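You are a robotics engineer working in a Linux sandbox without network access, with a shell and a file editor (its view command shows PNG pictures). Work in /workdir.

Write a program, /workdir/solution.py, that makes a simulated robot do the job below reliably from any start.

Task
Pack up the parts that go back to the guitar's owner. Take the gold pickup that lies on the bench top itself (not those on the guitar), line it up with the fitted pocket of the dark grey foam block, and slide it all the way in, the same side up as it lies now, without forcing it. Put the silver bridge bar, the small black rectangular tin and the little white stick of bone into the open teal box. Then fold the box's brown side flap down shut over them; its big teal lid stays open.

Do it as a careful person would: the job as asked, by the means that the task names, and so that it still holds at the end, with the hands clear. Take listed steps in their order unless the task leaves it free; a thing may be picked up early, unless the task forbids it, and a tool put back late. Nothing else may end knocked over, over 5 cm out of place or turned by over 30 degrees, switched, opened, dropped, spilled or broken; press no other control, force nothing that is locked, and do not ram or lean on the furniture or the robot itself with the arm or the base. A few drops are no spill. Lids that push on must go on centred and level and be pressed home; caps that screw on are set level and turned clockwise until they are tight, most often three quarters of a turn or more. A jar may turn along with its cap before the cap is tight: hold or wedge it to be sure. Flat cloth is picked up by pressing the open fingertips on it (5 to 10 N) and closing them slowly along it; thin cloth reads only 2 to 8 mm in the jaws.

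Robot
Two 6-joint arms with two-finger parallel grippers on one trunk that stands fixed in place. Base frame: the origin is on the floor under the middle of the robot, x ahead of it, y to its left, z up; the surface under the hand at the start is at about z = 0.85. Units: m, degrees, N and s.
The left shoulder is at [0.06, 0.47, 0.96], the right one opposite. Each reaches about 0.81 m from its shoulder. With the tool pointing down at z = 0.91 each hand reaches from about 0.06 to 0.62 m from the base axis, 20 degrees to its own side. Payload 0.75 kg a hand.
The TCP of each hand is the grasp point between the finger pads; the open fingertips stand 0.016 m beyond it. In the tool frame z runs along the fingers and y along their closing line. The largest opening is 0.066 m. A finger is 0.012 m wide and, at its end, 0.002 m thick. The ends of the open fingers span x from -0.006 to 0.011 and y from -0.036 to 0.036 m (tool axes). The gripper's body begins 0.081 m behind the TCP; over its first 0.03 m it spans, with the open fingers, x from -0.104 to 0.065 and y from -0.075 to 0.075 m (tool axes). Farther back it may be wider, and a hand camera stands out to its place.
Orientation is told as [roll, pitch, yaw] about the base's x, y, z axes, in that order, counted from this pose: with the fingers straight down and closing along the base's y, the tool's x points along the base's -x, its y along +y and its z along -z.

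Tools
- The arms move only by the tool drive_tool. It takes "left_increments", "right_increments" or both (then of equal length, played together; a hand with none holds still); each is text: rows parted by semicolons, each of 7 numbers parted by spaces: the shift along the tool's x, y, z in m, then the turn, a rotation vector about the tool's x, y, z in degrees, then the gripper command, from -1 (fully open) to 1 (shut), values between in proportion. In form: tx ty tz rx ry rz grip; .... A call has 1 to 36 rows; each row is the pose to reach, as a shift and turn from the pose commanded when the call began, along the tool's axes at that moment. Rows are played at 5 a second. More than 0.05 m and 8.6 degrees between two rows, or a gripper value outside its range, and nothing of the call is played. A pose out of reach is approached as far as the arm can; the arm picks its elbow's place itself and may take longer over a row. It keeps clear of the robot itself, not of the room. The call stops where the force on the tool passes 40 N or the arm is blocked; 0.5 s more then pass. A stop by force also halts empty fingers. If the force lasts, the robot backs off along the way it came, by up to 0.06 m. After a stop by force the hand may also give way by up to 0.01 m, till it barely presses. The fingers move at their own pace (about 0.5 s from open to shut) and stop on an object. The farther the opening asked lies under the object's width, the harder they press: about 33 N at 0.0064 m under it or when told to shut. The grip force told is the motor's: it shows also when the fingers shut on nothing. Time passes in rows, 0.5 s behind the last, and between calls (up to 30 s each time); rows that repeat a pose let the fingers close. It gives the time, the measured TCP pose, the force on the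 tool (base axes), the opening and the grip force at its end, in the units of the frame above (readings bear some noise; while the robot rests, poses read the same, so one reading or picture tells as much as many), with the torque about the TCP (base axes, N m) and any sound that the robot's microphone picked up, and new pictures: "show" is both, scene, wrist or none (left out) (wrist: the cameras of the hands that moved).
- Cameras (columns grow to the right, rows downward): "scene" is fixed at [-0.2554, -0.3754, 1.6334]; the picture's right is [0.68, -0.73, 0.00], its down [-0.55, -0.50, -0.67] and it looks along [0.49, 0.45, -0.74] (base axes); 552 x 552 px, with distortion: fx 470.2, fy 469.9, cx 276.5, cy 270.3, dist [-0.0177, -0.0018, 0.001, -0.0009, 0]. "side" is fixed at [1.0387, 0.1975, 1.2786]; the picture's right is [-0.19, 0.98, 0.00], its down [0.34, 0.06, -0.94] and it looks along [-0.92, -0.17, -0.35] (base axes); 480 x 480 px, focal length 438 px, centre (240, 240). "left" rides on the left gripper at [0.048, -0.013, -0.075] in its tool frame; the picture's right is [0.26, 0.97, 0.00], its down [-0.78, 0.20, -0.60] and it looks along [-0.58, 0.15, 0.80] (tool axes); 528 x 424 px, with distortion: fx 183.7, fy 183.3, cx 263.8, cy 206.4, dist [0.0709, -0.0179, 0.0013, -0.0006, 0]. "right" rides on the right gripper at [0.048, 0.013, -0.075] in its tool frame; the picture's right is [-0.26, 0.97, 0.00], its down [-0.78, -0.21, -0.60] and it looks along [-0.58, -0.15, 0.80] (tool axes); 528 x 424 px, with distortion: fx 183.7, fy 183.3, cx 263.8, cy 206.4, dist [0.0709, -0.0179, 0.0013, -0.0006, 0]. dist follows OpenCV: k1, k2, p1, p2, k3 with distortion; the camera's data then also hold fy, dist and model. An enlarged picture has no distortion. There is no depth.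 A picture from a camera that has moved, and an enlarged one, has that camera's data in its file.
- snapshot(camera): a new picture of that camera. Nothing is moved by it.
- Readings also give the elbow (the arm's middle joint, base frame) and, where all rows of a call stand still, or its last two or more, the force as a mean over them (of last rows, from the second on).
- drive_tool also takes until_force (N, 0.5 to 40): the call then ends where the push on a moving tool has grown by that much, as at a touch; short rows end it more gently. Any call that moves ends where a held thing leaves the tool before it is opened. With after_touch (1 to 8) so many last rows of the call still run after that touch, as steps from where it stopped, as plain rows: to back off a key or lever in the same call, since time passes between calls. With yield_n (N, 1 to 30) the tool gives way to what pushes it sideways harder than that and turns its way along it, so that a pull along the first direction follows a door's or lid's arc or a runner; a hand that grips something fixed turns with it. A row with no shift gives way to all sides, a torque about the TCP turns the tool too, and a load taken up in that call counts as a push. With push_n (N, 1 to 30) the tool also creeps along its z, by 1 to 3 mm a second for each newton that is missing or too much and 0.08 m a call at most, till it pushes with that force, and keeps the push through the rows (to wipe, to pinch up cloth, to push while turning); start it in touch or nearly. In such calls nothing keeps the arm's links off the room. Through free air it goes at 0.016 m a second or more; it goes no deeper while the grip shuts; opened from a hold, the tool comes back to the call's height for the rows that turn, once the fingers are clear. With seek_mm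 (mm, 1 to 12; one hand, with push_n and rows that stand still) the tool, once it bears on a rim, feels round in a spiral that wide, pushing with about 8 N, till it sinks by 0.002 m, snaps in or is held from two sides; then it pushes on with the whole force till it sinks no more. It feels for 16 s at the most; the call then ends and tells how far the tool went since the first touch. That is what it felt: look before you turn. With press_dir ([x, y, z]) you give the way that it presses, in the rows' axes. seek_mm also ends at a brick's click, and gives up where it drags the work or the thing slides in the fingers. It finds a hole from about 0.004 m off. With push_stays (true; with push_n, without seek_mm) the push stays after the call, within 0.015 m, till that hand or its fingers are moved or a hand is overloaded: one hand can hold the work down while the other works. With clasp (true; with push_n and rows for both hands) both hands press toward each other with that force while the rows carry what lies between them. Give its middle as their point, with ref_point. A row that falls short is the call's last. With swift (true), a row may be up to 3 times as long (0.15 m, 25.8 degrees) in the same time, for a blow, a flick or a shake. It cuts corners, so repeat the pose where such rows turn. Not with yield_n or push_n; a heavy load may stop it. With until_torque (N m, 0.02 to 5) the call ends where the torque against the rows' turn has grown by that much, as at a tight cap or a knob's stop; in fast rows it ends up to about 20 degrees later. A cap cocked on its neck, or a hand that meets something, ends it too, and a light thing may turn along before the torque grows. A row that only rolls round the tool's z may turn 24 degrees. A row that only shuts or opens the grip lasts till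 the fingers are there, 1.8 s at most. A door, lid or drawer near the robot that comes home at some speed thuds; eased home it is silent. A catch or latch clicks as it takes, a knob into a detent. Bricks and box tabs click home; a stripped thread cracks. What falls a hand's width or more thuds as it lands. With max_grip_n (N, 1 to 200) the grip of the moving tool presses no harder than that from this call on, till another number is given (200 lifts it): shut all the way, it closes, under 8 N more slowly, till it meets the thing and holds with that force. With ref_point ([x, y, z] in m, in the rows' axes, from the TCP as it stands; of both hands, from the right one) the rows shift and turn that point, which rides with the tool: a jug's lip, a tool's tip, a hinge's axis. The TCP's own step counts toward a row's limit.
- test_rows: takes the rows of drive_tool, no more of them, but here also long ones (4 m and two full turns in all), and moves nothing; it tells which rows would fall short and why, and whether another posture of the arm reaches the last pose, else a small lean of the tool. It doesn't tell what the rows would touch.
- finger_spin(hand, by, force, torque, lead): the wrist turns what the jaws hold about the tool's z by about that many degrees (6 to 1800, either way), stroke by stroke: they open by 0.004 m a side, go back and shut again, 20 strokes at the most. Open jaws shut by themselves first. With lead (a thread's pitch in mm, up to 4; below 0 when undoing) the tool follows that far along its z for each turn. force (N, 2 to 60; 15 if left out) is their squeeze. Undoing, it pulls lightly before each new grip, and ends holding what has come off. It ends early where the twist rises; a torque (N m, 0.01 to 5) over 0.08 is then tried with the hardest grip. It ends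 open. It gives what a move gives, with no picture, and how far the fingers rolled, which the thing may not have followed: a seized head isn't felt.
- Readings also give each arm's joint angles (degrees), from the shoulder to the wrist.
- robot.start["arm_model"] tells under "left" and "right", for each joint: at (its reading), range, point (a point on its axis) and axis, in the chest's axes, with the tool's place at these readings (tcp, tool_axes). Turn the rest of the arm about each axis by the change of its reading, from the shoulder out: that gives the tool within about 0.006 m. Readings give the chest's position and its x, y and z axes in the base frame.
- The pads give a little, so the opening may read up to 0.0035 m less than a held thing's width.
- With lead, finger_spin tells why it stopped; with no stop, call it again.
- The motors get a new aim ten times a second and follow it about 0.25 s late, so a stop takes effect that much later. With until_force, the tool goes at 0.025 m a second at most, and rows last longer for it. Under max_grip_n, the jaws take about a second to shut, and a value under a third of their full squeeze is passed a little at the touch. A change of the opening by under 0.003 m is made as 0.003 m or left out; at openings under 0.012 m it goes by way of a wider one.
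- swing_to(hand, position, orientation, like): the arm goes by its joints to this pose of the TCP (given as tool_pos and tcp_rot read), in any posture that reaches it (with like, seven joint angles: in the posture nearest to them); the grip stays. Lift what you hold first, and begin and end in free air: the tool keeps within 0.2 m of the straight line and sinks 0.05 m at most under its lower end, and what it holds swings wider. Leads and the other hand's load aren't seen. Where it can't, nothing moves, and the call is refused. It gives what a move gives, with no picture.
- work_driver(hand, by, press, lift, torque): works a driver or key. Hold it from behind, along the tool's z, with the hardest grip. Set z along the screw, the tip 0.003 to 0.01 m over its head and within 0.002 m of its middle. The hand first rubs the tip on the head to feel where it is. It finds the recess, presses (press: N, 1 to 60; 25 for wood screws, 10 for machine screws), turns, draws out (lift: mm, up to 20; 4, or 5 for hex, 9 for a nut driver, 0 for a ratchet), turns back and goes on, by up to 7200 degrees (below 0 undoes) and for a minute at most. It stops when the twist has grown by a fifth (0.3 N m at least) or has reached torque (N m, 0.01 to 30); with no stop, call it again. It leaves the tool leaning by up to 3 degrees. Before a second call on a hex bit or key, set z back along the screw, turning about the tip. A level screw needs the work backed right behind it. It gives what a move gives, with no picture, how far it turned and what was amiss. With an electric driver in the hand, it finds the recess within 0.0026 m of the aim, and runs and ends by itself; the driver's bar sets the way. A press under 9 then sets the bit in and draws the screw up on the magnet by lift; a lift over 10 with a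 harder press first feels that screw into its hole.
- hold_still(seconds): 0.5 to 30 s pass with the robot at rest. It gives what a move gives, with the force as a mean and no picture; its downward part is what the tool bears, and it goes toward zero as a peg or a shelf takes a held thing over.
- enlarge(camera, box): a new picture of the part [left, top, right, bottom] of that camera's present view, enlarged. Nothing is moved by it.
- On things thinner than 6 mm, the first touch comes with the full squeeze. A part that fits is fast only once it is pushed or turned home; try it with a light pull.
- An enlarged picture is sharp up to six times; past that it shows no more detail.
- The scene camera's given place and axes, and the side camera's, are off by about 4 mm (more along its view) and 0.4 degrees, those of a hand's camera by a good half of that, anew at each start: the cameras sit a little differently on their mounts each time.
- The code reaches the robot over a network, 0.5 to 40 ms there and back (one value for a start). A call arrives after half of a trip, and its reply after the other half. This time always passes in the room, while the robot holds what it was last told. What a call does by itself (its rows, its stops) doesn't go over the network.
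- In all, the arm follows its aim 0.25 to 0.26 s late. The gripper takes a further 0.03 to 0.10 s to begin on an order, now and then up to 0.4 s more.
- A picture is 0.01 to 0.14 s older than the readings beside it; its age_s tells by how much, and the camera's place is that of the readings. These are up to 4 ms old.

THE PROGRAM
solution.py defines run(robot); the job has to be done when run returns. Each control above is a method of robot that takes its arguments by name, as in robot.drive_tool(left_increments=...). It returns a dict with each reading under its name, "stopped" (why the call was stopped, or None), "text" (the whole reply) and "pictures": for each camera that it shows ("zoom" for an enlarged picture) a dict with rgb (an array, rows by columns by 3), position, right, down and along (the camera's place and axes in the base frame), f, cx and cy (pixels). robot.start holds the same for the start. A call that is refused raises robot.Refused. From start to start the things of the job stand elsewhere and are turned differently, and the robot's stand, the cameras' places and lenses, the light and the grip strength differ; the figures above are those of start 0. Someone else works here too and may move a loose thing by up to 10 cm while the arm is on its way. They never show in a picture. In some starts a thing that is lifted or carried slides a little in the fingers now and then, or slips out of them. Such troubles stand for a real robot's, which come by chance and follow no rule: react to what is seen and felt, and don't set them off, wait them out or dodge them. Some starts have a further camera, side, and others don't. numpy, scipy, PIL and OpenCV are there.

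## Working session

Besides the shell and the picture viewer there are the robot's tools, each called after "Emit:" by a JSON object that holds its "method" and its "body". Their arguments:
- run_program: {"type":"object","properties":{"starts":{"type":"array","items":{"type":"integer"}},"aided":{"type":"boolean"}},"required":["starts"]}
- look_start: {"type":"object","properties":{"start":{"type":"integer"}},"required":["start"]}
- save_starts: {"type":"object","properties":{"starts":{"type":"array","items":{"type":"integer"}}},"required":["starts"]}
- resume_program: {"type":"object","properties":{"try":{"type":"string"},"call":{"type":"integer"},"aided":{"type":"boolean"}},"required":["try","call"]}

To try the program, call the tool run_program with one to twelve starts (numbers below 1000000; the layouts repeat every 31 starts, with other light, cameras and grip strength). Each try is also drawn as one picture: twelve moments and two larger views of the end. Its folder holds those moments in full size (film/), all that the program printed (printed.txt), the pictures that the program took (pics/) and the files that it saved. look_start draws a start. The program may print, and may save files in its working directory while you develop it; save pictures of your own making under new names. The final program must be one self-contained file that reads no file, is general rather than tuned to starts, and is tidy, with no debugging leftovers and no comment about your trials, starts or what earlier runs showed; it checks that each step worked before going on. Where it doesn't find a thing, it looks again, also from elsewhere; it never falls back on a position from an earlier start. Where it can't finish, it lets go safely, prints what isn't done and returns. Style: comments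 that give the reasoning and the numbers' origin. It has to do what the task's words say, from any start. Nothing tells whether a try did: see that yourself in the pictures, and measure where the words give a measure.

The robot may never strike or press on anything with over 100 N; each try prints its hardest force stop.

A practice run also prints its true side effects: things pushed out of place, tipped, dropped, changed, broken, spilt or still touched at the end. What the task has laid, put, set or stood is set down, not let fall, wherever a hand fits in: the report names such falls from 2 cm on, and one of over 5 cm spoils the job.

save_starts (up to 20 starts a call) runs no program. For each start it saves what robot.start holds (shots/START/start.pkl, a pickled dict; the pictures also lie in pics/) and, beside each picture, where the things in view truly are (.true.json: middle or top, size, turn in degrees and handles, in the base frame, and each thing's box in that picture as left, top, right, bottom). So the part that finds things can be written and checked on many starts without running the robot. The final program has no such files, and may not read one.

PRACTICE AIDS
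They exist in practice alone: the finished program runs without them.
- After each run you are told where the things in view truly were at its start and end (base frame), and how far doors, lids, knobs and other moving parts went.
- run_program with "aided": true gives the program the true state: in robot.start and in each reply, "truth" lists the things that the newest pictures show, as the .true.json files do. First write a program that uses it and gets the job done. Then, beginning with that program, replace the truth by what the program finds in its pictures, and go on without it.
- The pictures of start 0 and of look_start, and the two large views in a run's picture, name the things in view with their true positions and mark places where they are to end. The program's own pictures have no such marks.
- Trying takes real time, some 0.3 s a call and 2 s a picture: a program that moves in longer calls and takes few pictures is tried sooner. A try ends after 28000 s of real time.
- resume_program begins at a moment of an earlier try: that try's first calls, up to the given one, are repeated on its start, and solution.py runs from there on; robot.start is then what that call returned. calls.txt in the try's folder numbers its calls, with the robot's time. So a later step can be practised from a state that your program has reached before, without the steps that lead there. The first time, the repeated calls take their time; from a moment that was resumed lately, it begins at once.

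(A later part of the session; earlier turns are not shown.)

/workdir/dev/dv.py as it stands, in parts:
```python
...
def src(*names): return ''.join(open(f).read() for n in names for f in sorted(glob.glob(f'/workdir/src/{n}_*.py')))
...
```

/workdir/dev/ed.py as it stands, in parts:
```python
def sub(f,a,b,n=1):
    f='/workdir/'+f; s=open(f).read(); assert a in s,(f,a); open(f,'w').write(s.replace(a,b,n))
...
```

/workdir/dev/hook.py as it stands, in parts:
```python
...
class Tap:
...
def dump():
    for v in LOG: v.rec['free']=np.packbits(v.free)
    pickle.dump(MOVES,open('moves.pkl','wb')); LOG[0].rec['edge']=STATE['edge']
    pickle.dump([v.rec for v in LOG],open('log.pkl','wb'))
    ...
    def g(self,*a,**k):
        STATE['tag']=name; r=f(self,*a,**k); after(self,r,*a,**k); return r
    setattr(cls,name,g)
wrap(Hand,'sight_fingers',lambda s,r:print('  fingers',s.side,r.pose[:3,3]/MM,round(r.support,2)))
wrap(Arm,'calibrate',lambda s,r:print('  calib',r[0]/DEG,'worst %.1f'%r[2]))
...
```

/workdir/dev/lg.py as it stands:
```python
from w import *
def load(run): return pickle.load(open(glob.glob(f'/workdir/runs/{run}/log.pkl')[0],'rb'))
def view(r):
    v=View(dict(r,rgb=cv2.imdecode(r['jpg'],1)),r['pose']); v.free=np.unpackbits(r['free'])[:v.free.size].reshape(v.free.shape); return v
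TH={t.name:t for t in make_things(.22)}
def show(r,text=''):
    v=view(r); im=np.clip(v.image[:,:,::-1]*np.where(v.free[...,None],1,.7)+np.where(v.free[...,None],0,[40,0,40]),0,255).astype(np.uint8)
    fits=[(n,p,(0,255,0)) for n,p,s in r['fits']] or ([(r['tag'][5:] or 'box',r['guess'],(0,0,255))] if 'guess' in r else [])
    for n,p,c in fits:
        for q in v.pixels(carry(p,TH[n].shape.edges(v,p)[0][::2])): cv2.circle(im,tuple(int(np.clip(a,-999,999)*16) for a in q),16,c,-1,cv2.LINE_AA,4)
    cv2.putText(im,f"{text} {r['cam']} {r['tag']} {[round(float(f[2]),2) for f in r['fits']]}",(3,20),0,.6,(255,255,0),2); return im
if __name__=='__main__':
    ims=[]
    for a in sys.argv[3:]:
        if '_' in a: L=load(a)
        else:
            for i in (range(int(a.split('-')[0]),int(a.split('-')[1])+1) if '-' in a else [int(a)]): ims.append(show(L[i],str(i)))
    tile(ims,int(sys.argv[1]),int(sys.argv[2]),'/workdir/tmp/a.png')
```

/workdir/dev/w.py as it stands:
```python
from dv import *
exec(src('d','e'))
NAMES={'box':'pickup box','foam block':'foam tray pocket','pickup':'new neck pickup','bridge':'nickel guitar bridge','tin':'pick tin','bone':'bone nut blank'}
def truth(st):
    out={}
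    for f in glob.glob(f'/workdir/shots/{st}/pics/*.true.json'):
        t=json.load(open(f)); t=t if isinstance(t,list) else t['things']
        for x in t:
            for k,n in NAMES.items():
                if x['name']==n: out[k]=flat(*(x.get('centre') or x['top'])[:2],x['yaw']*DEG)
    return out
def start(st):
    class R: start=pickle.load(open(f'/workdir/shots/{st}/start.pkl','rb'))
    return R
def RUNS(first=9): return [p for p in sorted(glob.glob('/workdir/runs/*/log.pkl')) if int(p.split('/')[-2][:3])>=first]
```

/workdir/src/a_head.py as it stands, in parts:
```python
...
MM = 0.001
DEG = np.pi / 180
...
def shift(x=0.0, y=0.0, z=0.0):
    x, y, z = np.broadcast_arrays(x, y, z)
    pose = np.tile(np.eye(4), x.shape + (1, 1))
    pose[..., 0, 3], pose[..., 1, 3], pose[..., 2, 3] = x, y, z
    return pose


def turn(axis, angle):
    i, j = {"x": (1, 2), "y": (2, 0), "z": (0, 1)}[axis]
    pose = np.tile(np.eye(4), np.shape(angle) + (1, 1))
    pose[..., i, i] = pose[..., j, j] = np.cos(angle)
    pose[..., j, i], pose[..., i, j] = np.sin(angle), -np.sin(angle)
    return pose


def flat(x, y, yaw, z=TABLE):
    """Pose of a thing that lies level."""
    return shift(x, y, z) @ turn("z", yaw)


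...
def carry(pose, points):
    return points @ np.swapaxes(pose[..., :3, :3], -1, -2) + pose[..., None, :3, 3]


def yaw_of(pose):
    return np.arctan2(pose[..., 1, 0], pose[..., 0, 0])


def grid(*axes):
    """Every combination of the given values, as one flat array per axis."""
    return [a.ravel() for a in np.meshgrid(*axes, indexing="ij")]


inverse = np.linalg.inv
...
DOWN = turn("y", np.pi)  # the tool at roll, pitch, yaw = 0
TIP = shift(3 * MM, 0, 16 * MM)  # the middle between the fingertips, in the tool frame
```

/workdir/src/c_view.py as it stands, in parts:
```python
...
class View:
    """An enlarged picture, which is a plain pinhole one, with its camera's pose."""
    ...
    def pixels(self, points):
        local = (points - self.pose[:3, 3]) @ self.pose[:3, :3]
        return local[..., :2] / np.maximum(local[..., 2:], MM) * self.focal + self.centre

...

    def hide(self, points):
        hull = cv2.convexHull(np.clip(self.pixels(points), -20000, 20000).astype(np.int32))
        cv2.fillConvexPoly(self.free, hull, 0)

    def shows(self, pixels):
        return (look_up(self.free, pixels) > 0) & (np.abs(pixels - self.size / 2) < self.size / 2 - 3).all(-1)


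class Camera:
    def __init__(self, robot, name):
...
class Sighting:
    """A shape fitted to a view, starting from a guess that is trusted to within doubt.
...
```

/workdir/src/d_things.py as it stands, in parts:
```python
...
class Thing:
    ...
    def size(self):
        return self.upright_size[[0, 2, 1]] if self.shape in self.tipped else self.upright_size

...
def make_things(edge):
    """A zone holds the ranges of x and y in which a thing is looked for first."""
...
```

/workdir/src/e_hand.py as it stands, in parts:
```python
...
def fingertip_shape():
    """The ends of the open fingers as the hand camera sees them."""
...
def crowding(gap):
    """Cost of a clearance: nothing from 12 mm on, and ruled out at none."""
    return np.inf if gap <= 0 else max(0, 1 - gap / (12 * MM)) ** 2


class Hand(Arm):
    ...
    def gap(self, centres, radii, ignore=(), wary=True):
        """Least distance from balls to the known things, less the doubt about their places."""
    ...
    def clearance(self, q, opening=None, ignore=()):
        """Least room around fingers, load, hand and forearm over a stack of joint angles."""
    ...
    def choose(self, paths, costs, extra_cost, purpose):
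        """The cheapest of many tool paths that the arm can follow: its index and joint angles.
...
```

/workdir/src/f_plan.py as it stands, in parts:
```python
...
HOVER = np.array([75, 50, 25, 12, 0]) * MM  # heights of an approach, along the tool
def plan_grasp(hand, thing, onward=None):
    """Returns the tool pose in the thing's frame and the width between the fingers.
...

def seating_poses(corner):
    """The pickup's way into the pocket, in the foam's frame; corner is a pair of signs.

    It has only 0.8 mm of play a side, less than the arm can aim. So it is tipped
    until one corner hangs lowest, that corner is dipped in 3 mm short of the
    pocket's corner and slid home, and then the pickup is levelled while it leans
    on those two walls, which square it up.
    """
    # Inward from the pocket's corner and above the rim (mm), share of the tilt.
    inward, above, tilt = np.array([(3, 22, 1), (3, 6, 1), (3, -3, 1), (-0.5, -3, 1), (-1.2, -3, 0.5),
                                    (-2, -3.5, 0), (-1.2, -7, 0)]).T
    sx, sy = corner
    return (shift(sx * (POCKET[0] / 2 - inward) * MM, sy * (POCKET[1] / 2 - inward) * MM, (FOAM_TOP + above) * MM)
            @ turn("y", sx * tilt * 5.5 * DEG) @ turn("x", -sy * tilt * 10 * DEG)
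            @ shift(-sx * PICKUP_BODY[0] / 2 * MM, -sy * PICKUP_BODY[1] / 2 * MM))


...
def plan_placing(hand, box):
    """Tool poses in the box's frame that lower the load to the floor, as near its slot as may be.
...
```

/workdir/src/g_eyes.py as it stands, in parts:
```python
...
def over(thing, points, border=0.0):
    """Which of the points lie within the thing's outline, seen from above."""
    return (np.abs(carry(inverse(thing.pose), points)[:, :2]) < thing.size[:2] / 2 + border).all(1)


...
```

View /workdir/tmp/a.png

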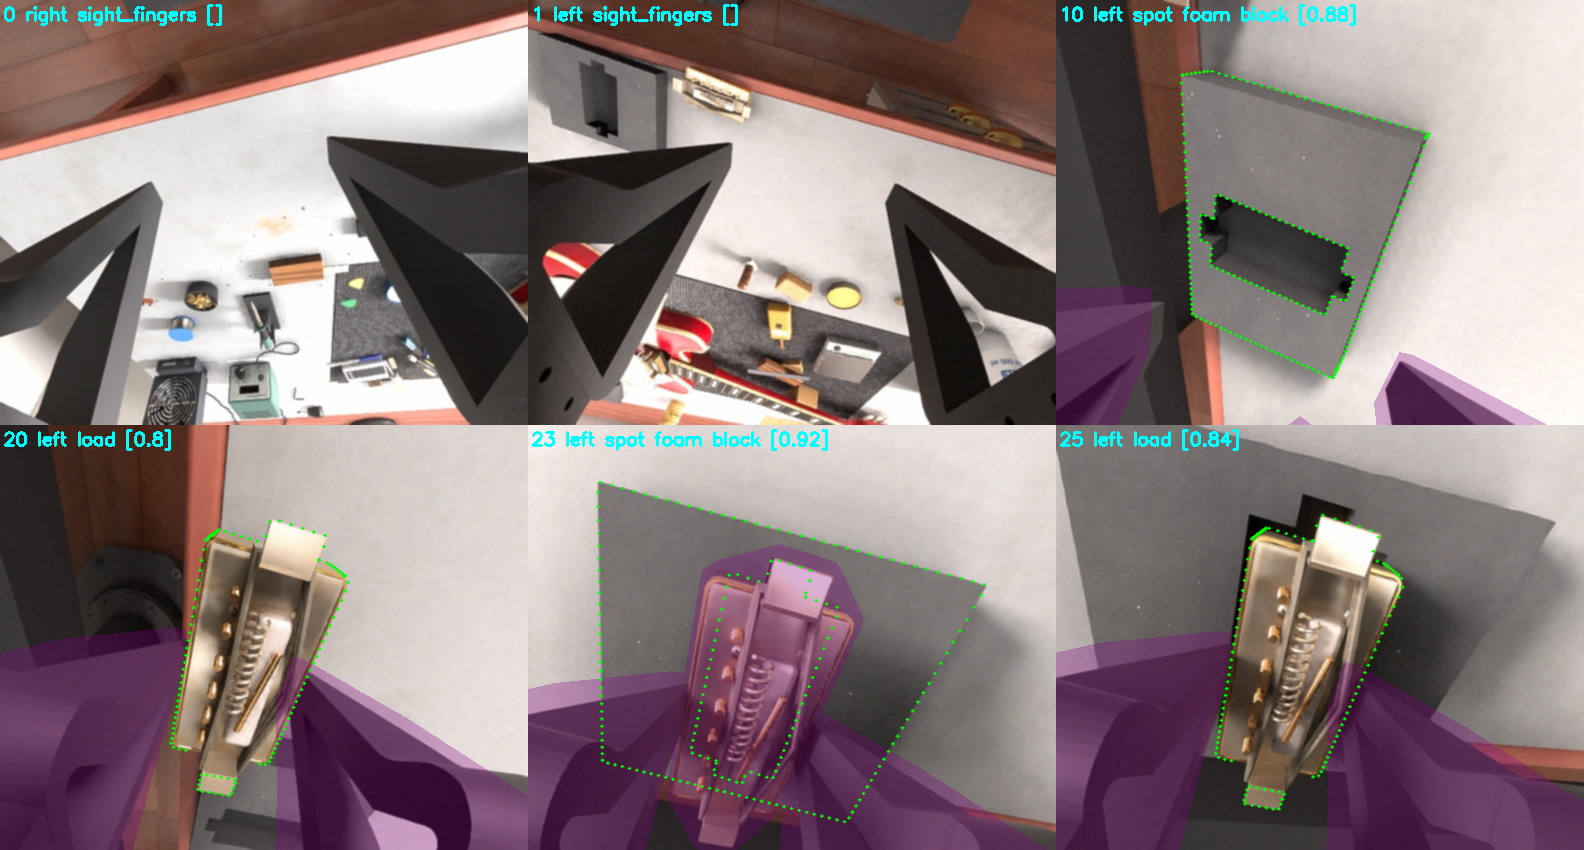

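```bash
cd /workdir && cat dev/g1.py; ls runs/017_start71 runs/017_start71/film; grep -v '^ *$' runs/017_start81/printed.txt | cut -c1-170 | awk '/== seat_pickup/{p++} p>=1' | head -40; python3 - <<E
import cv2,glob,numpy as np
ims=[cv2.imread(sorted(glob.glob(f'/workdir/runs/017_start{s}/film/*'))[-1]) for s in (71,81,70)]
print([i.shape for i in ims])
cv2.imwrite('/workdir/tmp/a.png',np.hstack([cv2.resize(i,(552,552)) for i in ims]))
E
rm -f tmp/b.png; cp tmp/a.png tmp/b.png; python3 dev/lg.py 3 528 017_start71 54 55 70
```

```text
from w import *
import time
exec(src('f','g','h'))
def ang(R):
    return f'{np.arccos(-R[2,2])/DEG:.0f}'
for st in map(int,sys.argv[1:]) if sys.argv[1:] else range(31):
    t0=time.process_time(); R=start(st); T=truth(st); th=make_things(.22); L,Rt=[Hand(R,s,th) for s in('left','right')]
    for t in th: t.pose=T[t.name]
    box,foam,pu,*parts=th; out=f'{st}: '
    def own(h):
        h.calibrated=True
        for t in th: t.seen_by=h
    def go(h,pose):
        q=h.joints_for(pose); r=h.route(q); z=h.pose_at(np.array(r))[:,2,3].max(); h.motors=q; return f'^{(z-TABLE)/MM:.0f}' if len(r)>1 else ''
    try:
        own(L)
        def onward(hold):
            try: return plan_seating(L,foam,hold)[1]
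            except Trouble: return np.inf
        g,w=plan_grasp(L,pu,onward); L.width=w; L.motors=L.joints_for(pu.pose@g@shift(z=-LIFT)); L.load,L.hold=pu,inverse(g); pu.pose=None; way,c=plan_seating(L,foam,L.hold)
        out+=f'PU {ang(g)} seat c{c:.2f}{go(L,foam.pose@way[0]@g)} | '; L.load=None; pu.pose=foam.pose
    except Trouble as e: out+=f'!!{e} | '
    own(Rt); Rt.motors=Rt.vantage(box.marks(),.18,ignore=[box])
    for p in parts:
        try:
            g,w=plan_grasp(Rt,p); Rt.width=w+FINGER_ROOM; out+=f't{ang(g)}'; go(Rt,p.pose@g@shift(z=-.075)); Rt.width=w
            Rt.motors=Rt.joints_for(p.pose@g@shift(z=-LIFT)); p.pose=None; Rt.load,Rt.hold=p,inverse(g); path=plan_placing(Rt,box); out+=go(Rt,box.pose@path[0]); P=path[-1]@Rt.hold
            out+=f' ->({P[0,3]/MM:.0f},{P[1,3]/MM:.0f},{yaw_of(P)/DEG:.0f}) l{np.arccos(min(P[2,2],1))/DEG:.0f} gap{Rt.clearance(Rt.joints_for(box.pose@path),w+RELEASE)/MM:.0f} | '; p.pose=box.pose@P
        except Trouble as e: out+=f'!!{e} | '
        Rt.load=None
    try: out+=plan_folding((Rt,L),box,FLAP_OPEN)[0].side
    except Trouble as e: out+=f'!!{e}'
    print(out,f'{time.process_time()-t0:.0f}s',flush=True)
runs/017_start71:
calls.txt
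film
film.png
log.pkl
moves.pkl
pics
printed.txt
solution.py

runs/017_start71/film:
00_0s.png
01_21s.png
02_42s.png
03_67s.png
04_86s.png
05_105s.png
06_133s.png
07_158s.png
08_189s.png
09_237s.png
10_280s.png
11_315s.png
== seat_pickup [] t 65.1 cpu 21
  [17] t65 l spot pickup 0.95 d[ 0.2 -0.4  0.6] err [-0.7 -1.9  0.6] yaw -0.3
  [18] t70 l spot pickup 0.95 d[-0.6  0.5  1.3] err [-1.3 -1.3  1.3] yaw -0.5
  [19] t72 l spot pickup 0.94 d[0.2 0.3 1.7] err [-1.1 -1.1  1.7] yaw -0.5
  touch miss [-0.6  0.1 -0.9] F [2.0, 0.6, 5.5]
  grip 36.5
   STOPPED stopped in row 5 (left hand): the held thing left the tool; the commanded pose is now the measured one
Trouble: the left arm was stopped (stopped in row 5 (left hand): the held thing left the tool; the commanded pose is now the measured one).
  grip 0.0
  [20] t87 l spot foam block 0.75 d[-0.5 -0.2  1.9] err [-1.8 -0.4  1.9] yaw -0.4
  [21] seated False 0.14 h 6.4 ([0.85, 0.879], 0)
  [22] t87 l spot pickup 0.92 d[-0.5  0.6 -0.2] err [-0.6  0.5 -0.2] yaw -0.9
  [23] t92 l spot pickup 0.97 d[-0.8 -1.3  1.3] err [-1.4 -0.7  1.3] yaw -0.3
  [24] t94 l spot pickup 0.92 d[0.1 0.2 1.6] err [-1.4 -0.5  1.6] yaw -0.3
  touch miss [-0.  -0.1 -0.7] F [0.7, -1.1, 5.7]
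  grip 36.5
  [25] load 0.86 hold [ 0.2  0.2 -5.3] [  -0.3    0.4 -179.9] in foam [-142.3   15.    35. ] [  -0.    -0.1 -106.9] ([0.884, 0.914], 1)
   STOPPED stopped in row 13 (left hand): the held thing left the tool; the commanded pose is now the measured one
Trouble: the left arm was stopped (stopped in row 13 (left hand): the held thing left the tool; the commanded pose is now the measured one).
  grip 0.0
   truth moved pickup [-31. -78.] yaw 18 [0.85, 0.879] 0
   truth moved foam block [ -1. -17.] yaw 6 None None
  [26] t109 l spot foam block 0.59 d[  3.8 -18.    1.4] err [ 3.1 -1.4  1.4] yaw -177.7
  [27] seated False 0.01 h 7.2 ([0.85, 0.879], 0)
  [28] t109 l spot pickup 0.96 d[-28.5  32.    0.1] err [-1.9 -1.4  0.1] yaw -0.2
Trouble: the left hand has no room to take the pickup.
  [29] t111 l spot foam block 0.93 d[-4.2 -0.4  2.1] err [-1.2 -1.8  2.1] yaw -0.2
  [30] seated False 0.11 h 5.2 ([0.85, 0.879], 0)
  [31] t111 l spot pickup 0.97 d[0.  0.1 0.2] err [-1.8 -1.2  0.2] yaw -0.2
Trouble: the left hand has no room to take the pickup.
  [32] t113 l spot foam block 0.95 d[ 0.3 -0.1  2.1] err [-0.9 -1.9  2.1] yaw -0.2
  [33] seated False 0.13 h 7.4 ([0.85, 0.879], 0)
  [34] t113 l spot pickup 0.97 d[ 0.4 -0.1  0.3] err [-1.4 -1.4  0.3] yaw -0.2
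Trouble: the left hand has no room to take the pickup.
  [35] t114 l spot foam block 0.93 d[-0.1  0.1  2.1] err [-1.  -1.8  2.1] yaw -0.2
  [36] seated False 0.12 h 6.8 ([0.85, 0.879], 0)
  [37] t114 l spot pickup 0.97 d[-0.1  0.1  0.3] err [-1.5 -1.3  0.3] yaw -0.2
Trouble: the left hand has no room to take the pickup.
  [38] t116 l spot foam block 0.93 d[-0.1  0.1  1.9] err [-1.1 -1.7  1.9] yaw -0.2
  [39] seated False 0.10 h 6.1 ([0.85, 0.879], 0)
[(400, 640, 3), (400, 640, 3), (400, 640, 3)]
```

View /workdir/tmp/b.png

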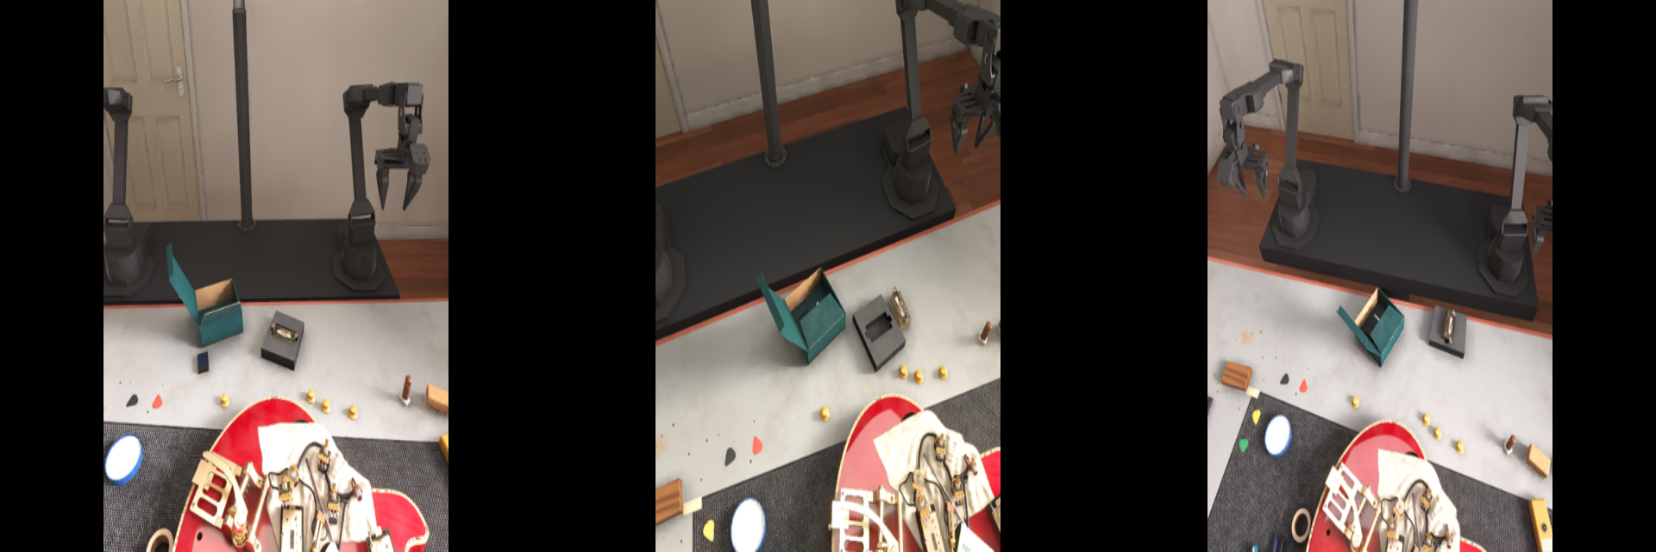

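```bash
cd /workdir && cat dev/dv.py dev/ed.py; cat > dev/g2.py <<'E'
# random moved / fallen things: how often is there no grasp?
from w import *
import time,pickle
exec(src('f','g','h'))
rng=np.random.default_rng(1)
def pts(t,pose): return carry(pose,np.transpose(grid(np.linspace(-.5,.5,9),np.linspace(-.5,.5,5),[.3]))*t.size)
cases=[]
for st in range(31):
    R=start(st); T=truth(st); th=make_things(.22)
    for t in th: t.pose=T[t.name]
    for k in range(40):
        t=th[2+k%4]; home=T[t.name]; a=rng.uniform(0,2*np.pi); fall=k>=20
        if fall:
            goal=T['foam block' if t.name=='pickup' else 'box']; s=rng.uniform(); p=home[:2,3]*s+goal[:2,3]*(1-s)+rng.normal(0,.03,2); pose=flat(*p,rng.uniform(0,6.28))
        else: pose=shift(*rng.uniform(.05,.1)*np.array([np.cos(a),np.sin(a)]))@home
        if pose[0,3]<min(T['box'][0,3]-.09,.26) or any(over(o,pts(t,pose),.001).any() for o in th if o is not t): continue
        cases.append((st,t.name,fall,pose))
print(len(cases)); pickle.dump(cases,open('/workdir/tmp/cases.pkl','wb'))
E
python3 dev/g2.py; cat > dev/g3.py <<'E'
from w import *
import time,pickle
exec(src('f','g','h'))
cases=pickle.load(open('/workdir/tmp/'+(sys.argv[2] if len(sys.argv)>2 else 'cases.pkl'),'rb'))
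part=int(sys.argv[1]); bad=[]; last=None; n={}
for i,(st,name,fall,pose) in enumerate(cases):
    if i%2!=part: continue
    if st!=last: R=start(st); T=truth(st); th=make_things(.22); L,Rt=[Hand(R,s,th) for s in('left','right')]; last=st
    h=L if name=='pickup' else Rt; h.calibrated=True
    for t in th: t.pose=pose if t.name==name else T[t.name]; t.seen_by=h
    t=[t for t in th if t.name==name][0]; c=n.setdefault((name,fall),[0,0]); c[0]+=1
    try: plan_grasp(h,t)
    except Trouble: bad.append((st,name,fall,pose)); c[1]+=1
print(n); pickle.dump(bad,open(f'/workdir/tmp/bad{part}.pkl','wb'))
E
export OMP_NUM_THREADS=1; time (python3 dev/g3.py 0 & python3 dev/g3.py 1; wait)
```

```text
import sys,pickle,json,glob
def src(*names): return ''.join(open(f).read() for n in names for f in sorted(glob.glob(f'/workdir/src/{n}_*.py')))
exec(src('a','b','c'))
np.set_printoptions(suppress=True,linewidth=200,precision=2)
def pinhole(p,z=2.5,box=None):
    K=np.array([[p['f'],0,p['cx']],[0,p.get('fy',p['f']),p['cy']],[0,0,1]]); H,W=p['rgb'].shape[:2]; l,t,r,b=box or (0,0,W,H)
    K2=np.array([[p['f']*z,0,(p['cx']-l)*z],[0,p['f']*z,(p['cy']-t)*z],[0,0,1]])
    m=cv2.initUndistortRectifyMap(K,np.array(p.get('dist',[0]*5),float),None,K2,(int((r-l)*z),int((b-t)*z)),cv2.CV_32FC1)
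    return dict(p,rgb=cv2.remap(p['rgb'],*m,cv2.INTER_CUBIC),f=K2[0,0],cx=K2[0,2],cy=K2[1,2])
def draw(s,out=None,z=1,text=''):
    v=s.view; im=np.clip(v.image[:,:,::-1]*np.where(v.free[...,None],1,.7)+np.where(v.free[...,None],0,[40,0,40]),0,255).astype(np.uint8)
    im=cv2.resize(im,None,fx=z,fy=z,interpolation=cv2.INTER_CUBIC)
    for p,g in zip(v.pixels(carry(s.pose,s.points)),s.found): cv2.circle(im,tuple(int(((a+.5)*z-.5)*16) for a in p),20,(0,255,0) if g else (0,0,255),-1,cv2.LINE_AA,4)
    cv2.putText(im,f'{text} {s.support:.2f}',(3,30),0,.6,(255,255,0),2)
    if out: cv2.imwrite(out,im)
    return im
def tile(ims,n,w,out):
    ims=[cv2.resize(i,(w,int(w*i.shape[0]/i.shape[1])),interpolation=cv2.INTER_AREA) for i in ims]; H=max(i.shape[0] for i in ims)
    ims=[np.vstack([i,np.zeros((H-i.shape[0],w,3),np.uint8)]) for i in ims]
    while len(ims)%n: ims.append(np.zeros_like(ims[0]))
    cv2.imwrite(out,np.vstack([np.hstack(ims[i:i+n]) for i in range(0,len(ims),n)]))
def ba(build,par,sig,views,poses,doubt,reaches,guesses=None,verbose=True):
    """alternate: linearised joint solve of shape parameters and poses"""
    par=np.array(par,float); par0=par.copy(); n=len(par); guesses=guesses or list(poses); poses=list(poses)
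    for reach in reaches:
        S=build(par); dP=[]
        for k in range(n):
            for eps in (1e-4,-1e-4):
                p=par.copy(); p[k]+=eps; S2=build(p)
                if len(S2.points)==len(S.points): dP.append((S2.points-S.points)/eps); break
        dP=np.array(dP); Hs=np.diag(1/np.square(sig)); gs=-Hs@(par-par0); keep=[]
        for v,T,G in zip(views,poses,guesses):
            pts,nr,fd,w=find_edges(v,S,T,reach); idx=[int(np.argmin(np.abs(S.points-p).sum(1))) for p in pts]
            C=inverse(v.pose)@T; x,y,z=carry(C,pts).T; miss=((fd-v.pixels(carry(T,pts)))*nr).sum(1)
            pull=np.c_[nr,-(nr[:,0]*x+nr[:,1]*y)/z]*(v.focal/z)[:,None]@C[:3,:3]; J=np.c_[pull,np.cross(pts,pull)]; K=(dP[:,idx]*pull).sum(-1).T
            W=w/(max(.5,.25*reach*v.scale(T[:3,3]))**2+miss**2)/5; P=np.diag(1/np.square(doubt))
            A=inverse(J.T*W@J+P); B=J.T*W@K; g=J.T*W@miss-P@as_step(inverse(G)@T)
            Hs=Hs+K.T*W@K-B.T@A@B; gs=gs+K.T*W@miss-B.T@A@g; keep.append((A,B,g))
        d=np.linalg.solve(Hs,gs); par=par+d; poses=[T@nudge(A@(g-B@d)) for T,(A,B,g) in zip(poses,keep)]
    if verbose: print(par,'\n+-',np.sqrt(np.diag(inverse(Hs))))
    return par,poses
def sub(f,a,b,n=1):
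    f='/workdir/'+f; s=open(f).read(); assert a in s,(f,a); open(f,'w').write(s.replace(a,b,n))
def cut(f,a,b,new):
    """replace from a up to (not including) b; b=None: to the end"""
    f='/workdir/'+f; s=open(f).read(); i=s.index(a); j=len(s) if b is None else s.index(b,i+1); open(f,'w').write(s[:i]+new+s[j:])
A,B,C,D,E,F,G,H=['src/'+n+'.py' for n in 'a_head b_arm c_view d_things e_hand f_plan g_eyes h_job'.split()]
783
{('bridge', False): [49, 1], ('bone', False): [61, 0], ('bridge', True): [28, 2], ('bone', True): [43, 2], ('tin', True): [50, 1], ('pickup', False): [66, 1], ('tin', False): [63, 2], ('pickup', True): [32, 2]}
{('tin', False): [68, 1], ('pickup', False): [47, 0], ('pickup', True): [39, 0], ('tin', True): [31, 5], ('bridge', True): [38, 2], ('bone', True): [49, 1], ('bridge', False): [51, 2], ('bone', False): [68, 1]}
real	0m20.492s
user	0m39.723s
sys	0m0.372s
```

```bash
cd /workdir && cat > dev/g4.py <<'E'
from w import *
import time,pickle
exec(src('f','g','h'))
cases=pickle.load(open('/workdir/tmp/cases.pkl','rb'))
part=int(sys.argv[1]); bad=[]; last=None; n={}
for i,(st,name,fall,pose) in enumerate(cases):
    if i%2!=part or name=='pickup': continue
    if st!=last: R=start(st); T=truth(st); th=make_things(.22); L,Rt=[Hand(R,s,th) for s in('left','right')]; last=st
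    h=Rt; h.calibrated=True; h.load=None
    for t in th: t.pose=pose if t.name==name else T[t.name]; t.seen_by=h
    t=[t for t in th if t.name==name][0]
    try: g,w=plan_grasp(h,t)
    except Trouble: continue
    lean=np.arccos(-g[2,2])/DEG
    if lean<20: continue
    h.load,h.hold,h.width=t,inverse(g),w; t.pose=None
    try: p=plan_placing(h,th[0]); P=p[-1]@h.hold; r=f'ok l{np.arccos(min(P[2,2],1))/DEG:.0f}'
    except Trouble: r='NO PLACE'; bad.append((st,name,fall,pose))
    print(st,name,fall,f'lean {lean:.0f} along {(g@TIP)[0,3]/MM:.0f}',r)
pickle.dump(bad,open(f'/workdir/tmp/badp{part}.pkl','wb'))
E
export OMP_NUM_THREADS=1; time (python3 dev/g4.py 0 > tmp/o0 & python3 dev/g4.py 1 >tmp/o1; wait); cat tmp/o0 tmp/o1 | sort -k5n | awk '{print $2,$5,$8,$9}' | sort | uniq -c
```

```text
      1 bone 23 ok l18
      1 bone 24 ok l18
      1 bone 24 ok l24
      1 bone 24 ok l29
      7 bone 24 ok l8
      1 bone 26 ok l11
      1 bone 26 ok l24
      1 bone 31 ok l18
      1 bone 31 ok l24
      1 bone 32 ok l18
      1 bone 32 ok l29
      2 bone 36 ok l22
      1 bone 36 ok l24
      2 bone 36 ok l25
      1 bone 36 ok l29
      2 bone 37 ok l18
      1 bone 37 ok l22
      1 bone 37 ok l24
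      1 bone 37 ok l29
      1 bridge 23 ok l24
      1 bridge 23 ok l8
      3 bridge 24 ok l11
     21 bridge 24 ok l18
      1 bridge 31 ok l11
     12 bridge 36 ok l16
      4 bridge 36 ok l18
      2 bridge 37 ok l16
      1 bridge 37 ok l18
      1 bridge 37 ok l25
      1 bridge 38 ok l18
      1 bridge 41 ok l16
      1 bridge 41 ok l18
      1 bridge 46 ok l24
      2 tin 24 ok l11
      3 tin 24 ok l18
      4 tin 24 ok l29
      1 tin 24 ok l8
      1 tin 26 ok l16
      1 tin 26 ok l18
      1 tin 26 ok l25
      6 tin 36 ok l16
      2 tin 36 ok l18
      4 tin 36 ok l24
      3 tin 36 ok l25
real	0m53.945s
user	1m37.951s
sys	0m4.106s
```

```bash
cd /workdir/dev && python3 - <<'E'
from ed import *
sub(C,'''    def hide(self, points):
        hull = cv2.convexHull(np.clip(self.pixels(points), -20000, 20000).astype(np.int32))
        cv2.fillConvexPoly(self.free, hull, 0)
''','''    def hide(self, points):
        """Mark the points' convex hull as in the way, as far as it lies 10 mm or more before the lens."""
        depth = (points - self.pose[:3, 3]) @ self.pose[:3, 2] - 10 * MM
        front, back = grid(np.flatnonzero(depth > 0), np.flatnonzero(depth <= 0))
        share = depth[front] / (depth[front] - depth[back])
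        points = np.vstack([points[depth > 0], points[front] + share[:, None] * (points[back] - points[front])])
        if len(points):
            cv2.fillConvexPoly(self.free, cv2.convexHull(self.pixels(points).astype(np.int32)), 0)
''')
sub(F,'''def seating_poses(corner):''','''def plan_dragging(hand, thing):
    """Tool poses that set the shut fingertips on a hemmed-in thing and slide it toward open bench."""
    leans = np.arange(-60, 61, 12) * DEG
    along, lean_x, lean_y, spin = grid((0, -0.3, 0.3), leans, leans, np.arange(0, 360, 30) * DEG)
    presses = (thing.pose @ shift(along * thing.size[0], 0, thing.back)
               @ turn("x", lean_x) @ turn("y", lean_y) @ turn("z", spin) @ DOWN @ inverse(TIP))

    def tightness(_, q):
        return crowding(hand.clearance(q, 0, ignore=[thing]))

    purpose = f"drag the {thing.name} out"
    best, _ = hand.choose(presses[:, None] @ shift(z=-HOVER[1:]), np.hypot(lean_x, lean_y) + np.abs(along),
                          tightness, purpose)
    way, far = grid(np.arange(0, 360, 20) * DEG, (0.025, 0.05))
    steps = far[:, None] * np.linspace(0, 1, 4)
    slides = shift(np.cos(way)[:, None] * steps, np.sin(way)[:, None] * steps)
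    outlines = carry(slides @ thing.pose, thing.upright.points[::8])
    gaps = np.array([[hand.gap(points, 0, [thing], wary=False) for points in slide] for slide in outlines])
    # What counts is the room above where it ends, up to the height of the hand's body.
    columns = (slides[:, -1] @ thing.pose)[:, None, :3, 3] + np.outer((0.01, 0.05, 0.09, 0.13), (0, 0, 1))
    costs = -20 * np.array([min(hand.gap(column, 0, [thing], wary=False), 0.1) for column in columns])
    near, far = thing.zone[0] + (0.03, 0)
    x = outlines[:, -1, :, 0]
    costs[(gaps[:, 1:].min(1) <= 0) | (x.min(1) < near) | (x.max(1) > far)] = np.inf
    slide, _ = hand.choose(slides @ presses[best], costs, tightness, purpose)
    return slides[slide] @ presses[best]


def seating_poses(corner):''')
E
cat > g5.py <<'E'
from w import *
import time,pickle
exec(src('f','g','h'))
cases=sum([pickle.load(open(f'/workdir/tmp/bad{i}.pkl','rb')) for i in(0,1)],[])+[(71%31,'tin',False,None),(81%31,'pickup',True,None)]
part=int(sys.argv[1])
for i,(st,name,fall,pose) in enumerate(cases):
    if i%2!=part: continue
    R=start(st); T=truth(st); th=make_things(.22); L,Rt=[Hand(R,s,th) for s in('left','right')]
    if pose is None: T=pickle.load(open(f'/workdir/runs/017_start{st+62}/log.pkl','rb'))[-1]['truth']; pose=T[name]
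    out=f'{st} {name} {fall} in box frame {(inverse(T["box"])@pose)[:2,3]/MM} boxyaw {yaw_of(T["box"])/DEG:.0f}: '
    for h in ((L,) if name=='pickup' else (Rt,L)):
        h.calibrated=True; t0=time.process_time()
        for t in th: t.pose=pose if t.name==name else T[t.name]; t.seen_by=h; t.back=t.size[2]
        t=[t for t in th if t.name==name][0]; out+=' | '+h.side[0]+':'
        for k in range(4):
            try: plan_grasp(h,t); out+=' GRASP'; break
            except Trouble: pass
            try: p=plan_dragging(h,t); t.pose=p[-1]@inverse(p[0])@t.pose; out+=f' drag(l{np.arccos(-p[0,2,2])/DEG:.0f} {(p[-1]-p[0])[:2,3]/MM})'
            except Trouble: out+=' NO'; break
        out+=f' {time.process_time()-t0:.0f}s'
    print(out,flush=True)
E
cd ..; sed -i 's/precision=2/precision=1/' dev/dv.py; export OMP_NUM_THREADS=1; time (python3 dev/g5.py 0 > tmp/o0 & python3 dev/g5.py 1 >tmp/o1; wait); cat tmp/o0 tmp/o1
```

```text
7 bridge True in box frame [-89.    9.5] boxyaw 64:  | r: drag(l36 [-25.  -43.3]) GRASP 2s | l: NO 0s
9 bone True in box frame [-27.9 100.6] boxyaw -160:  | r: drag(l38 [-23.5  -8.6]) drag(l42 [47.  17.1]) drag(l38 [  4.3 -24.6]) GRASP 6s | l: NO 0s
12 tin False in box frame [-54.5 141. ] boxyaw -166:  | r: drag(l38 [  8.7 -49.2]) GRASP 1s | l: NO 0s
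17 pickup True in box frame [-295.  -79.] boxyaw -90:  | l: drag(l0 [-38.3  32.1]) GRASP 0s
20 bridge True in box frame [-92.6  17.8] boxyaw 105:  | r: drag(l36 [ -8.7 -49.2]) GRASP 1s | l: NO 0s
27 tin True in box frame [-29.4 129.8] boxyaw -147:  | r: drag(l42 [  8.7 -49.2]) GRASP 1s | l: NO 0s
9 bridge False in box frame [11.9 92.8] boxyaw -160:  | r: drag(l48 [  8.7 -49.2]) GRASP 3s | l: NO 1s
10 tin True in box frame [-121.3  -22.7] boxyaw 109:  | r: drag(l27 [  8.7 -49.2]) GRASP 1s | l: NO 0s
15 bridge True in box frame [-83.6  22.8] boxyaw -144:  | r: NO 2s | l: NO 1s
20 bridge True in box frame [-75.9  62.6] boxyaw 105:  | r: drag(l48 [-25.  -43.3]) GRASP 1s | l: NO 0s
26 tin True in box frame [-64.9  93.2] boxyaw -166:  | r: drag(l42 [  8.7 -49.2]) GRASP 1s | l: NO 0s
28 tin False in box frame [ 78.2 132.7] boxyaw -96:  | r: NO 1s | l: NO 0s
19 pickup True in box frame [-131.  -226.6] boxyaw -163:  | l: drag(l0 [-8.7 49.2]) GRASP 0s
8 bone True in box frame [49.9 81.5] boxyaw -121:  | r: drag(l42 [-25.  -43.3]) GRASP 2s | l: NO 1s
11 tin False in box frame [-102.2   73.3] boxyaw 132:  | r: drag(l27 [  8.7 -49.2]) GRASP 1s | l: NO 0s
13 bridge False in box frame [-119.8   13.2] boxyaw -172:  | r: drag(l17 [ 25.  -43.3]) GRASP 1s | l: NO 0s
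19 pickup False in box frame [-222.4 -212.8] boxyaw -163:  | l: drag(l0 [-8.7 49.2]) GRASP 0s
20 pickup True in box frame [256.7 -44.1] boxyaw 105:  | l: drag(l0 [47.  17.1]) GRASP 0s
8 bone False in box frame [ 21.4 151.3] boxyaw -121:  | r: drag(l24 [ -8.7 -49.2]) GRASP 1s | l: NO 0s
9 tin True in box frame [-61.5 102.2] boxyaw -160:  | r: drag(l42 [  8.7 -49.2]) GRASP 1s | l: NO 1s
13 bridge False in box frame [-95.3  23.3] boxyaw -172:  | r: drag(l27 [ 47.  -17.1]) GRASP 2s | l: NO 1s
20 tin True in box frame [-96.6  -2.3] boxyaw 105:  | r: drag(l42 [ -8.7 -49.2]) GRASP 1s | l: NO 0s
23 bone True in box frame [-98.4   0.2] boxyaw 93:  | r: drag(l42 [ 12.5 -21.7]) GRASP 2s | l: NO 1s
27 tin True in box frame [ -4.2 126.7] boxyaw -147:  | r: drag(l42 [  8.7 -49.2]) GRASP 1s | l: NO 0s
9 tin False in box frame [-109.4   70.7] boxyaw -160:  | r: drag(l17 [ 47.  -17.1]) GRASP 1s | l: NO 0s
real	0m26.424s
user	0m44.011s
sys	0m0.399s
```

```bash
cd /workdir && cat > dev/f1.py <<'E'
from w import *
import pickle
for p in RUNS(12):
    L=pickle.load(open(p,'rb')); out=''
    for r in L:
        if r['tag']!='sight_fingers': continue
        v=View(dict(rgb=cv2.imdecode(r['jpg'],1),f=r['f'],cx=r['cx'],cy=r['cy']),r['pose']); S=fingertip_shape(); d=np.repeat([2.5*MM,1e-5],3)
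        a=Sighting(v,S,np.eye(4),d,8*MM)
        fs=[Sighting(v,S,shift(*s),d,4*MM) for s in 3*MM*np.vstack([np.zeros(3),np.eye(3),-np.eye(3)])]; b=max(fs,key=lambda f:f.support)
        out+=f' {a.support:.2f} {a.pose[:3,3]/MM} {b.support:.2f} {(b.pose-a.pose)[:3,3]/MM} n{sum(f.support>.9 for f in fs)}'.ljust(60)
    print(p.split('/')[-2],out)
E
python3 dev/f1.py; grep -n "" runs/017_start71/calls.txt | awk '$2>238 && $2<244' | head; grep -n "" runs/017_start81/calls.txt | awk '$2>108 && $2<113' | head
```

```text
012_start15  0.99 [-1.  -2.   3.9] 0.99 [-0.  0.  0.] n6                 1.00 [ 1.3 -1.6  0.3] 1.00 [-0.  0.  0.] n7                
012_start21  1.00 [-0.4  0.6 -2.1] 1.00 [-0.  0. -0.] n7                 1.00 [-2.9 -1.5 -3.2] 1.00 [-0.  0.  0.] n6                
012_start3  0.99 [-1.1  1.9  3.2] 0.99 [-0.  0.  0.] n7                 1.00 [ 0.4  2.7 -1.7] 1.00 [-0. -0. -0.] n6                
012_start4  1.00 [0.5 0.7 0.5] 1.00 [ 0. -0.  0.] n7                    1.00 [-1.2 -0.8  0.2] 1.00 [ 0. -0. -0.] n7                
013_start0  1.00 [ 4.   1.1 -3.7] 1.00 [-0.  0. -0.] n7                 0.98 [-3.7  0.3  0.2] 0.98 [-0.  0.  0.] n6                
013_start1  0.99 [ 0.3  1.2 -2.5] 0.99 [-0. -0.  0.] n7                 1.00 [ 0.8 -0.7 -2.5] 1.00 [-0. -0.  0.] n7                
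013_start12  0.99 [-0.9 -0.6  5.3] 0.99 [-0. -0.  0.] n7                 1.00 [ 1.4 -1.2 -1.1] 1.00 [ 0.  0. -0.] n7                
013_start14  1.00 [-3.9 -1.4  6. ] 1.00 [ 0. -0. -0.] n5                 0.99 [-0.9  1.7  0.5] 0.99 [-0.  0.  0.] n6                
013_start5  1.00 [1.3 2.1 1.5] 1.00 [ 0. -0.  0.] n7                    1.00 [-2.8 -0.2  1.8] 1.00 [ 0. -0.  0.] n6                
013_start6  1.00 [ 0.8 -1.1 -2.7] 1.00 [-0. -0.  0.] n7                 1.00 [-0.3  1.6  0.2] 1.00 [-0. -0. -0.] n7                
014_start10  1.00 [-2.   1.4  0.8] 1.00 [ 0.  0. -0.] n7                 1.00 [ 2.6 -2.  -4.2] 1.00 [-0. -0.  0.] n7                
014_start11  1.00 [-1.5 -1.5 -2.5] 1.00 [-0.  0. -0.] n6                 1.00 [ 0.3 -0.2 -2.5] 1.00 [ 0.  0. -0.] n7                
014_start16  1.00 [1.2 0.7 1.2] 1.00 [-0. -0. -0.] n7                    1.00 [-4.1 -1.2  3.3] 1.00 [-0.  0. -0.] n5                
014_start18  1.00 [-0.2  1.4  0.1] 1.00 [ 0.  0. -0.] n7                 0.99 [-1.9 -0.4  1.5] 1.00 [0. 0. 0.] n7                   
014_start20  1.00 [-1.3  0.   2.5] 1.00 [ 0. -0. -0.] n6                 1.00 [-1.  -1.2 -0.6] 1.00 [-0. -0. -0.] n7                
014_start23  1.00 [ 3.6  1.5 -3.6] 1.00 [ 0.  0. -0.] n7                 1.00 [ 3.7  3.  -1.2] 1.00 [ 0. -0. -0.] n5                
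014_start24  1.00 [ 1.9  1.9 -4.5] 1.00 [ 0.  0. -0.] n7                 1.00 [-0.9 -0.9  0.9] 1.00 [ 0. -0.  0.] n7                
014_start27  0.98 [-2.5 -1.   2.1] 0.98 [ 0. -0.  0.] n6                 1.00 [-1.6 -0.2  0.7] 1.00 [-0. -0. -0.] n7                
014_start28  0.99 [-2.  -0.3  1.7] 0.99 [ 0. -0.  0.] n6                 1.00 [ 2.3  0.4 -2.3] 1.00 [ 0. -0.  0.] n7                
014_start29  0.98 [-4.2  0.6  0.4] 0.98 [-0.  0.  0.] n6                 1.00 [-2.1 -2.3  1. ] 1.00 [ 0.  0. -0.] n6                
014_start30  1.00 [-0.1 -1.1 -1.3] 1.00 [ 0.  0. -0.] n7                 0.97 [ 0.2  2.9 -0. ] 1.00 [ 0. -0. -0.] n5                
015_start20  1.00 [-1.3  0.   2.5] 1.00 [-0.  0. -0.] n6                 1.00 [-1.  -1.2 -0.5] 1.00 [-0. -0.  0.] n7                
015_start27  0.98 [-2.5 -1.   2.1] 0.98 [0. 0. 0.] n6                    1.00 [-1.6 -0.2  0.7] 1.00 [-0. -0.  0.] n7                
016_start20 
017_start58  1.00 [ 1.9  2.8 -0.4] 1.00 [ 0. -0.  0.] n6                 1.00 [ 0.4 -0.1 -3. ] 1.00 [ 0.  0. -0.] n7                
017_start64  0.98 [-3.1 -1.5  1.2] 0.98 [ 0. -0. -0.] n5                 1.00 [ 1.  -0.1 -3.8] 1.00 [ 0.  0. -0.] n7                
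017_start69  1.00 [ 3.8  0.8 -5.3] 1.00 [ 0.  0. -0.] n7                 1.00 [ 1.2  1.1 -4.5] 1.00 [-0.  0.  0.] n7                
017_start70  0.99 [-0.4 -1.7 -1.5] 0.99 [-0.  0.  0.] n7                 0.70 [-1.9 -1.8 -2. ] 0.99 [-2.9  2.7  6.5] n2             
017_start71  0.99 [-4.3 -2.5  3. ] 0.99 [-0. -0.  0.] n3                 1.00 [ 3.6  0.4 -0.9] 1.00 [-0. -0.  0.] n7                
017_start75  1.00 [-2.9 -1.9  0.5] 1.00 [-0.  0.  0.] n4                 1.00 [-2.4  0.1 -3.1] 1.00 [ 0.  0. -0.] n7                
017_start79  1.00 [2.  3.5 1.1] 1.00 [-0. -0.  0.] n5                    0.97 [-5.1  1.3  3.4] 0.97 [ 0.  0. -0.] n2                
017_start81  1.00 [2.8 2.1 1.1] 1.00 [ 0.  0. -0.] n5                    0.99 [-2.9  0.3 -0.4] 1.00 [ 0.  0. -0.] n6                
017_start84  1.00 [ 0.3  0.6 -1.9] 1.00 [ 0.  0. -0.] n7                 1.00 [-0.4  2.4  0.2] 1.00 [-0.  0.  0.] n5                
017_start88  1.00 [ 3.4 -0.5 -1.9] 1.00 [-0. -0.  0.] n7                 0.99 [-4.5  0.3  1.8] 0.99 [-0.  0.  0.] n5                
144:144 240.1 s drive_tool
145:145 240.1 s enlarge
146:146 241.3 s drive_tool
147:147 241.3 s enlarge
148:148 242.6 s drive_tool
149:149 242.6 s enlarge
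150:150 243.9 s drive_tool
151:151 243.9 s enlarge
64:64 108.7 s drive_tool
65:65 108.8 s enlarge
66:66 109.6 s enlarge
67:67 109.7 s enlarge
68:68 111.2 s drive_tool
69:69 111.2 s enlarge
70:70 111.8 s enlarge
71:71 111.9 s enlarge
```

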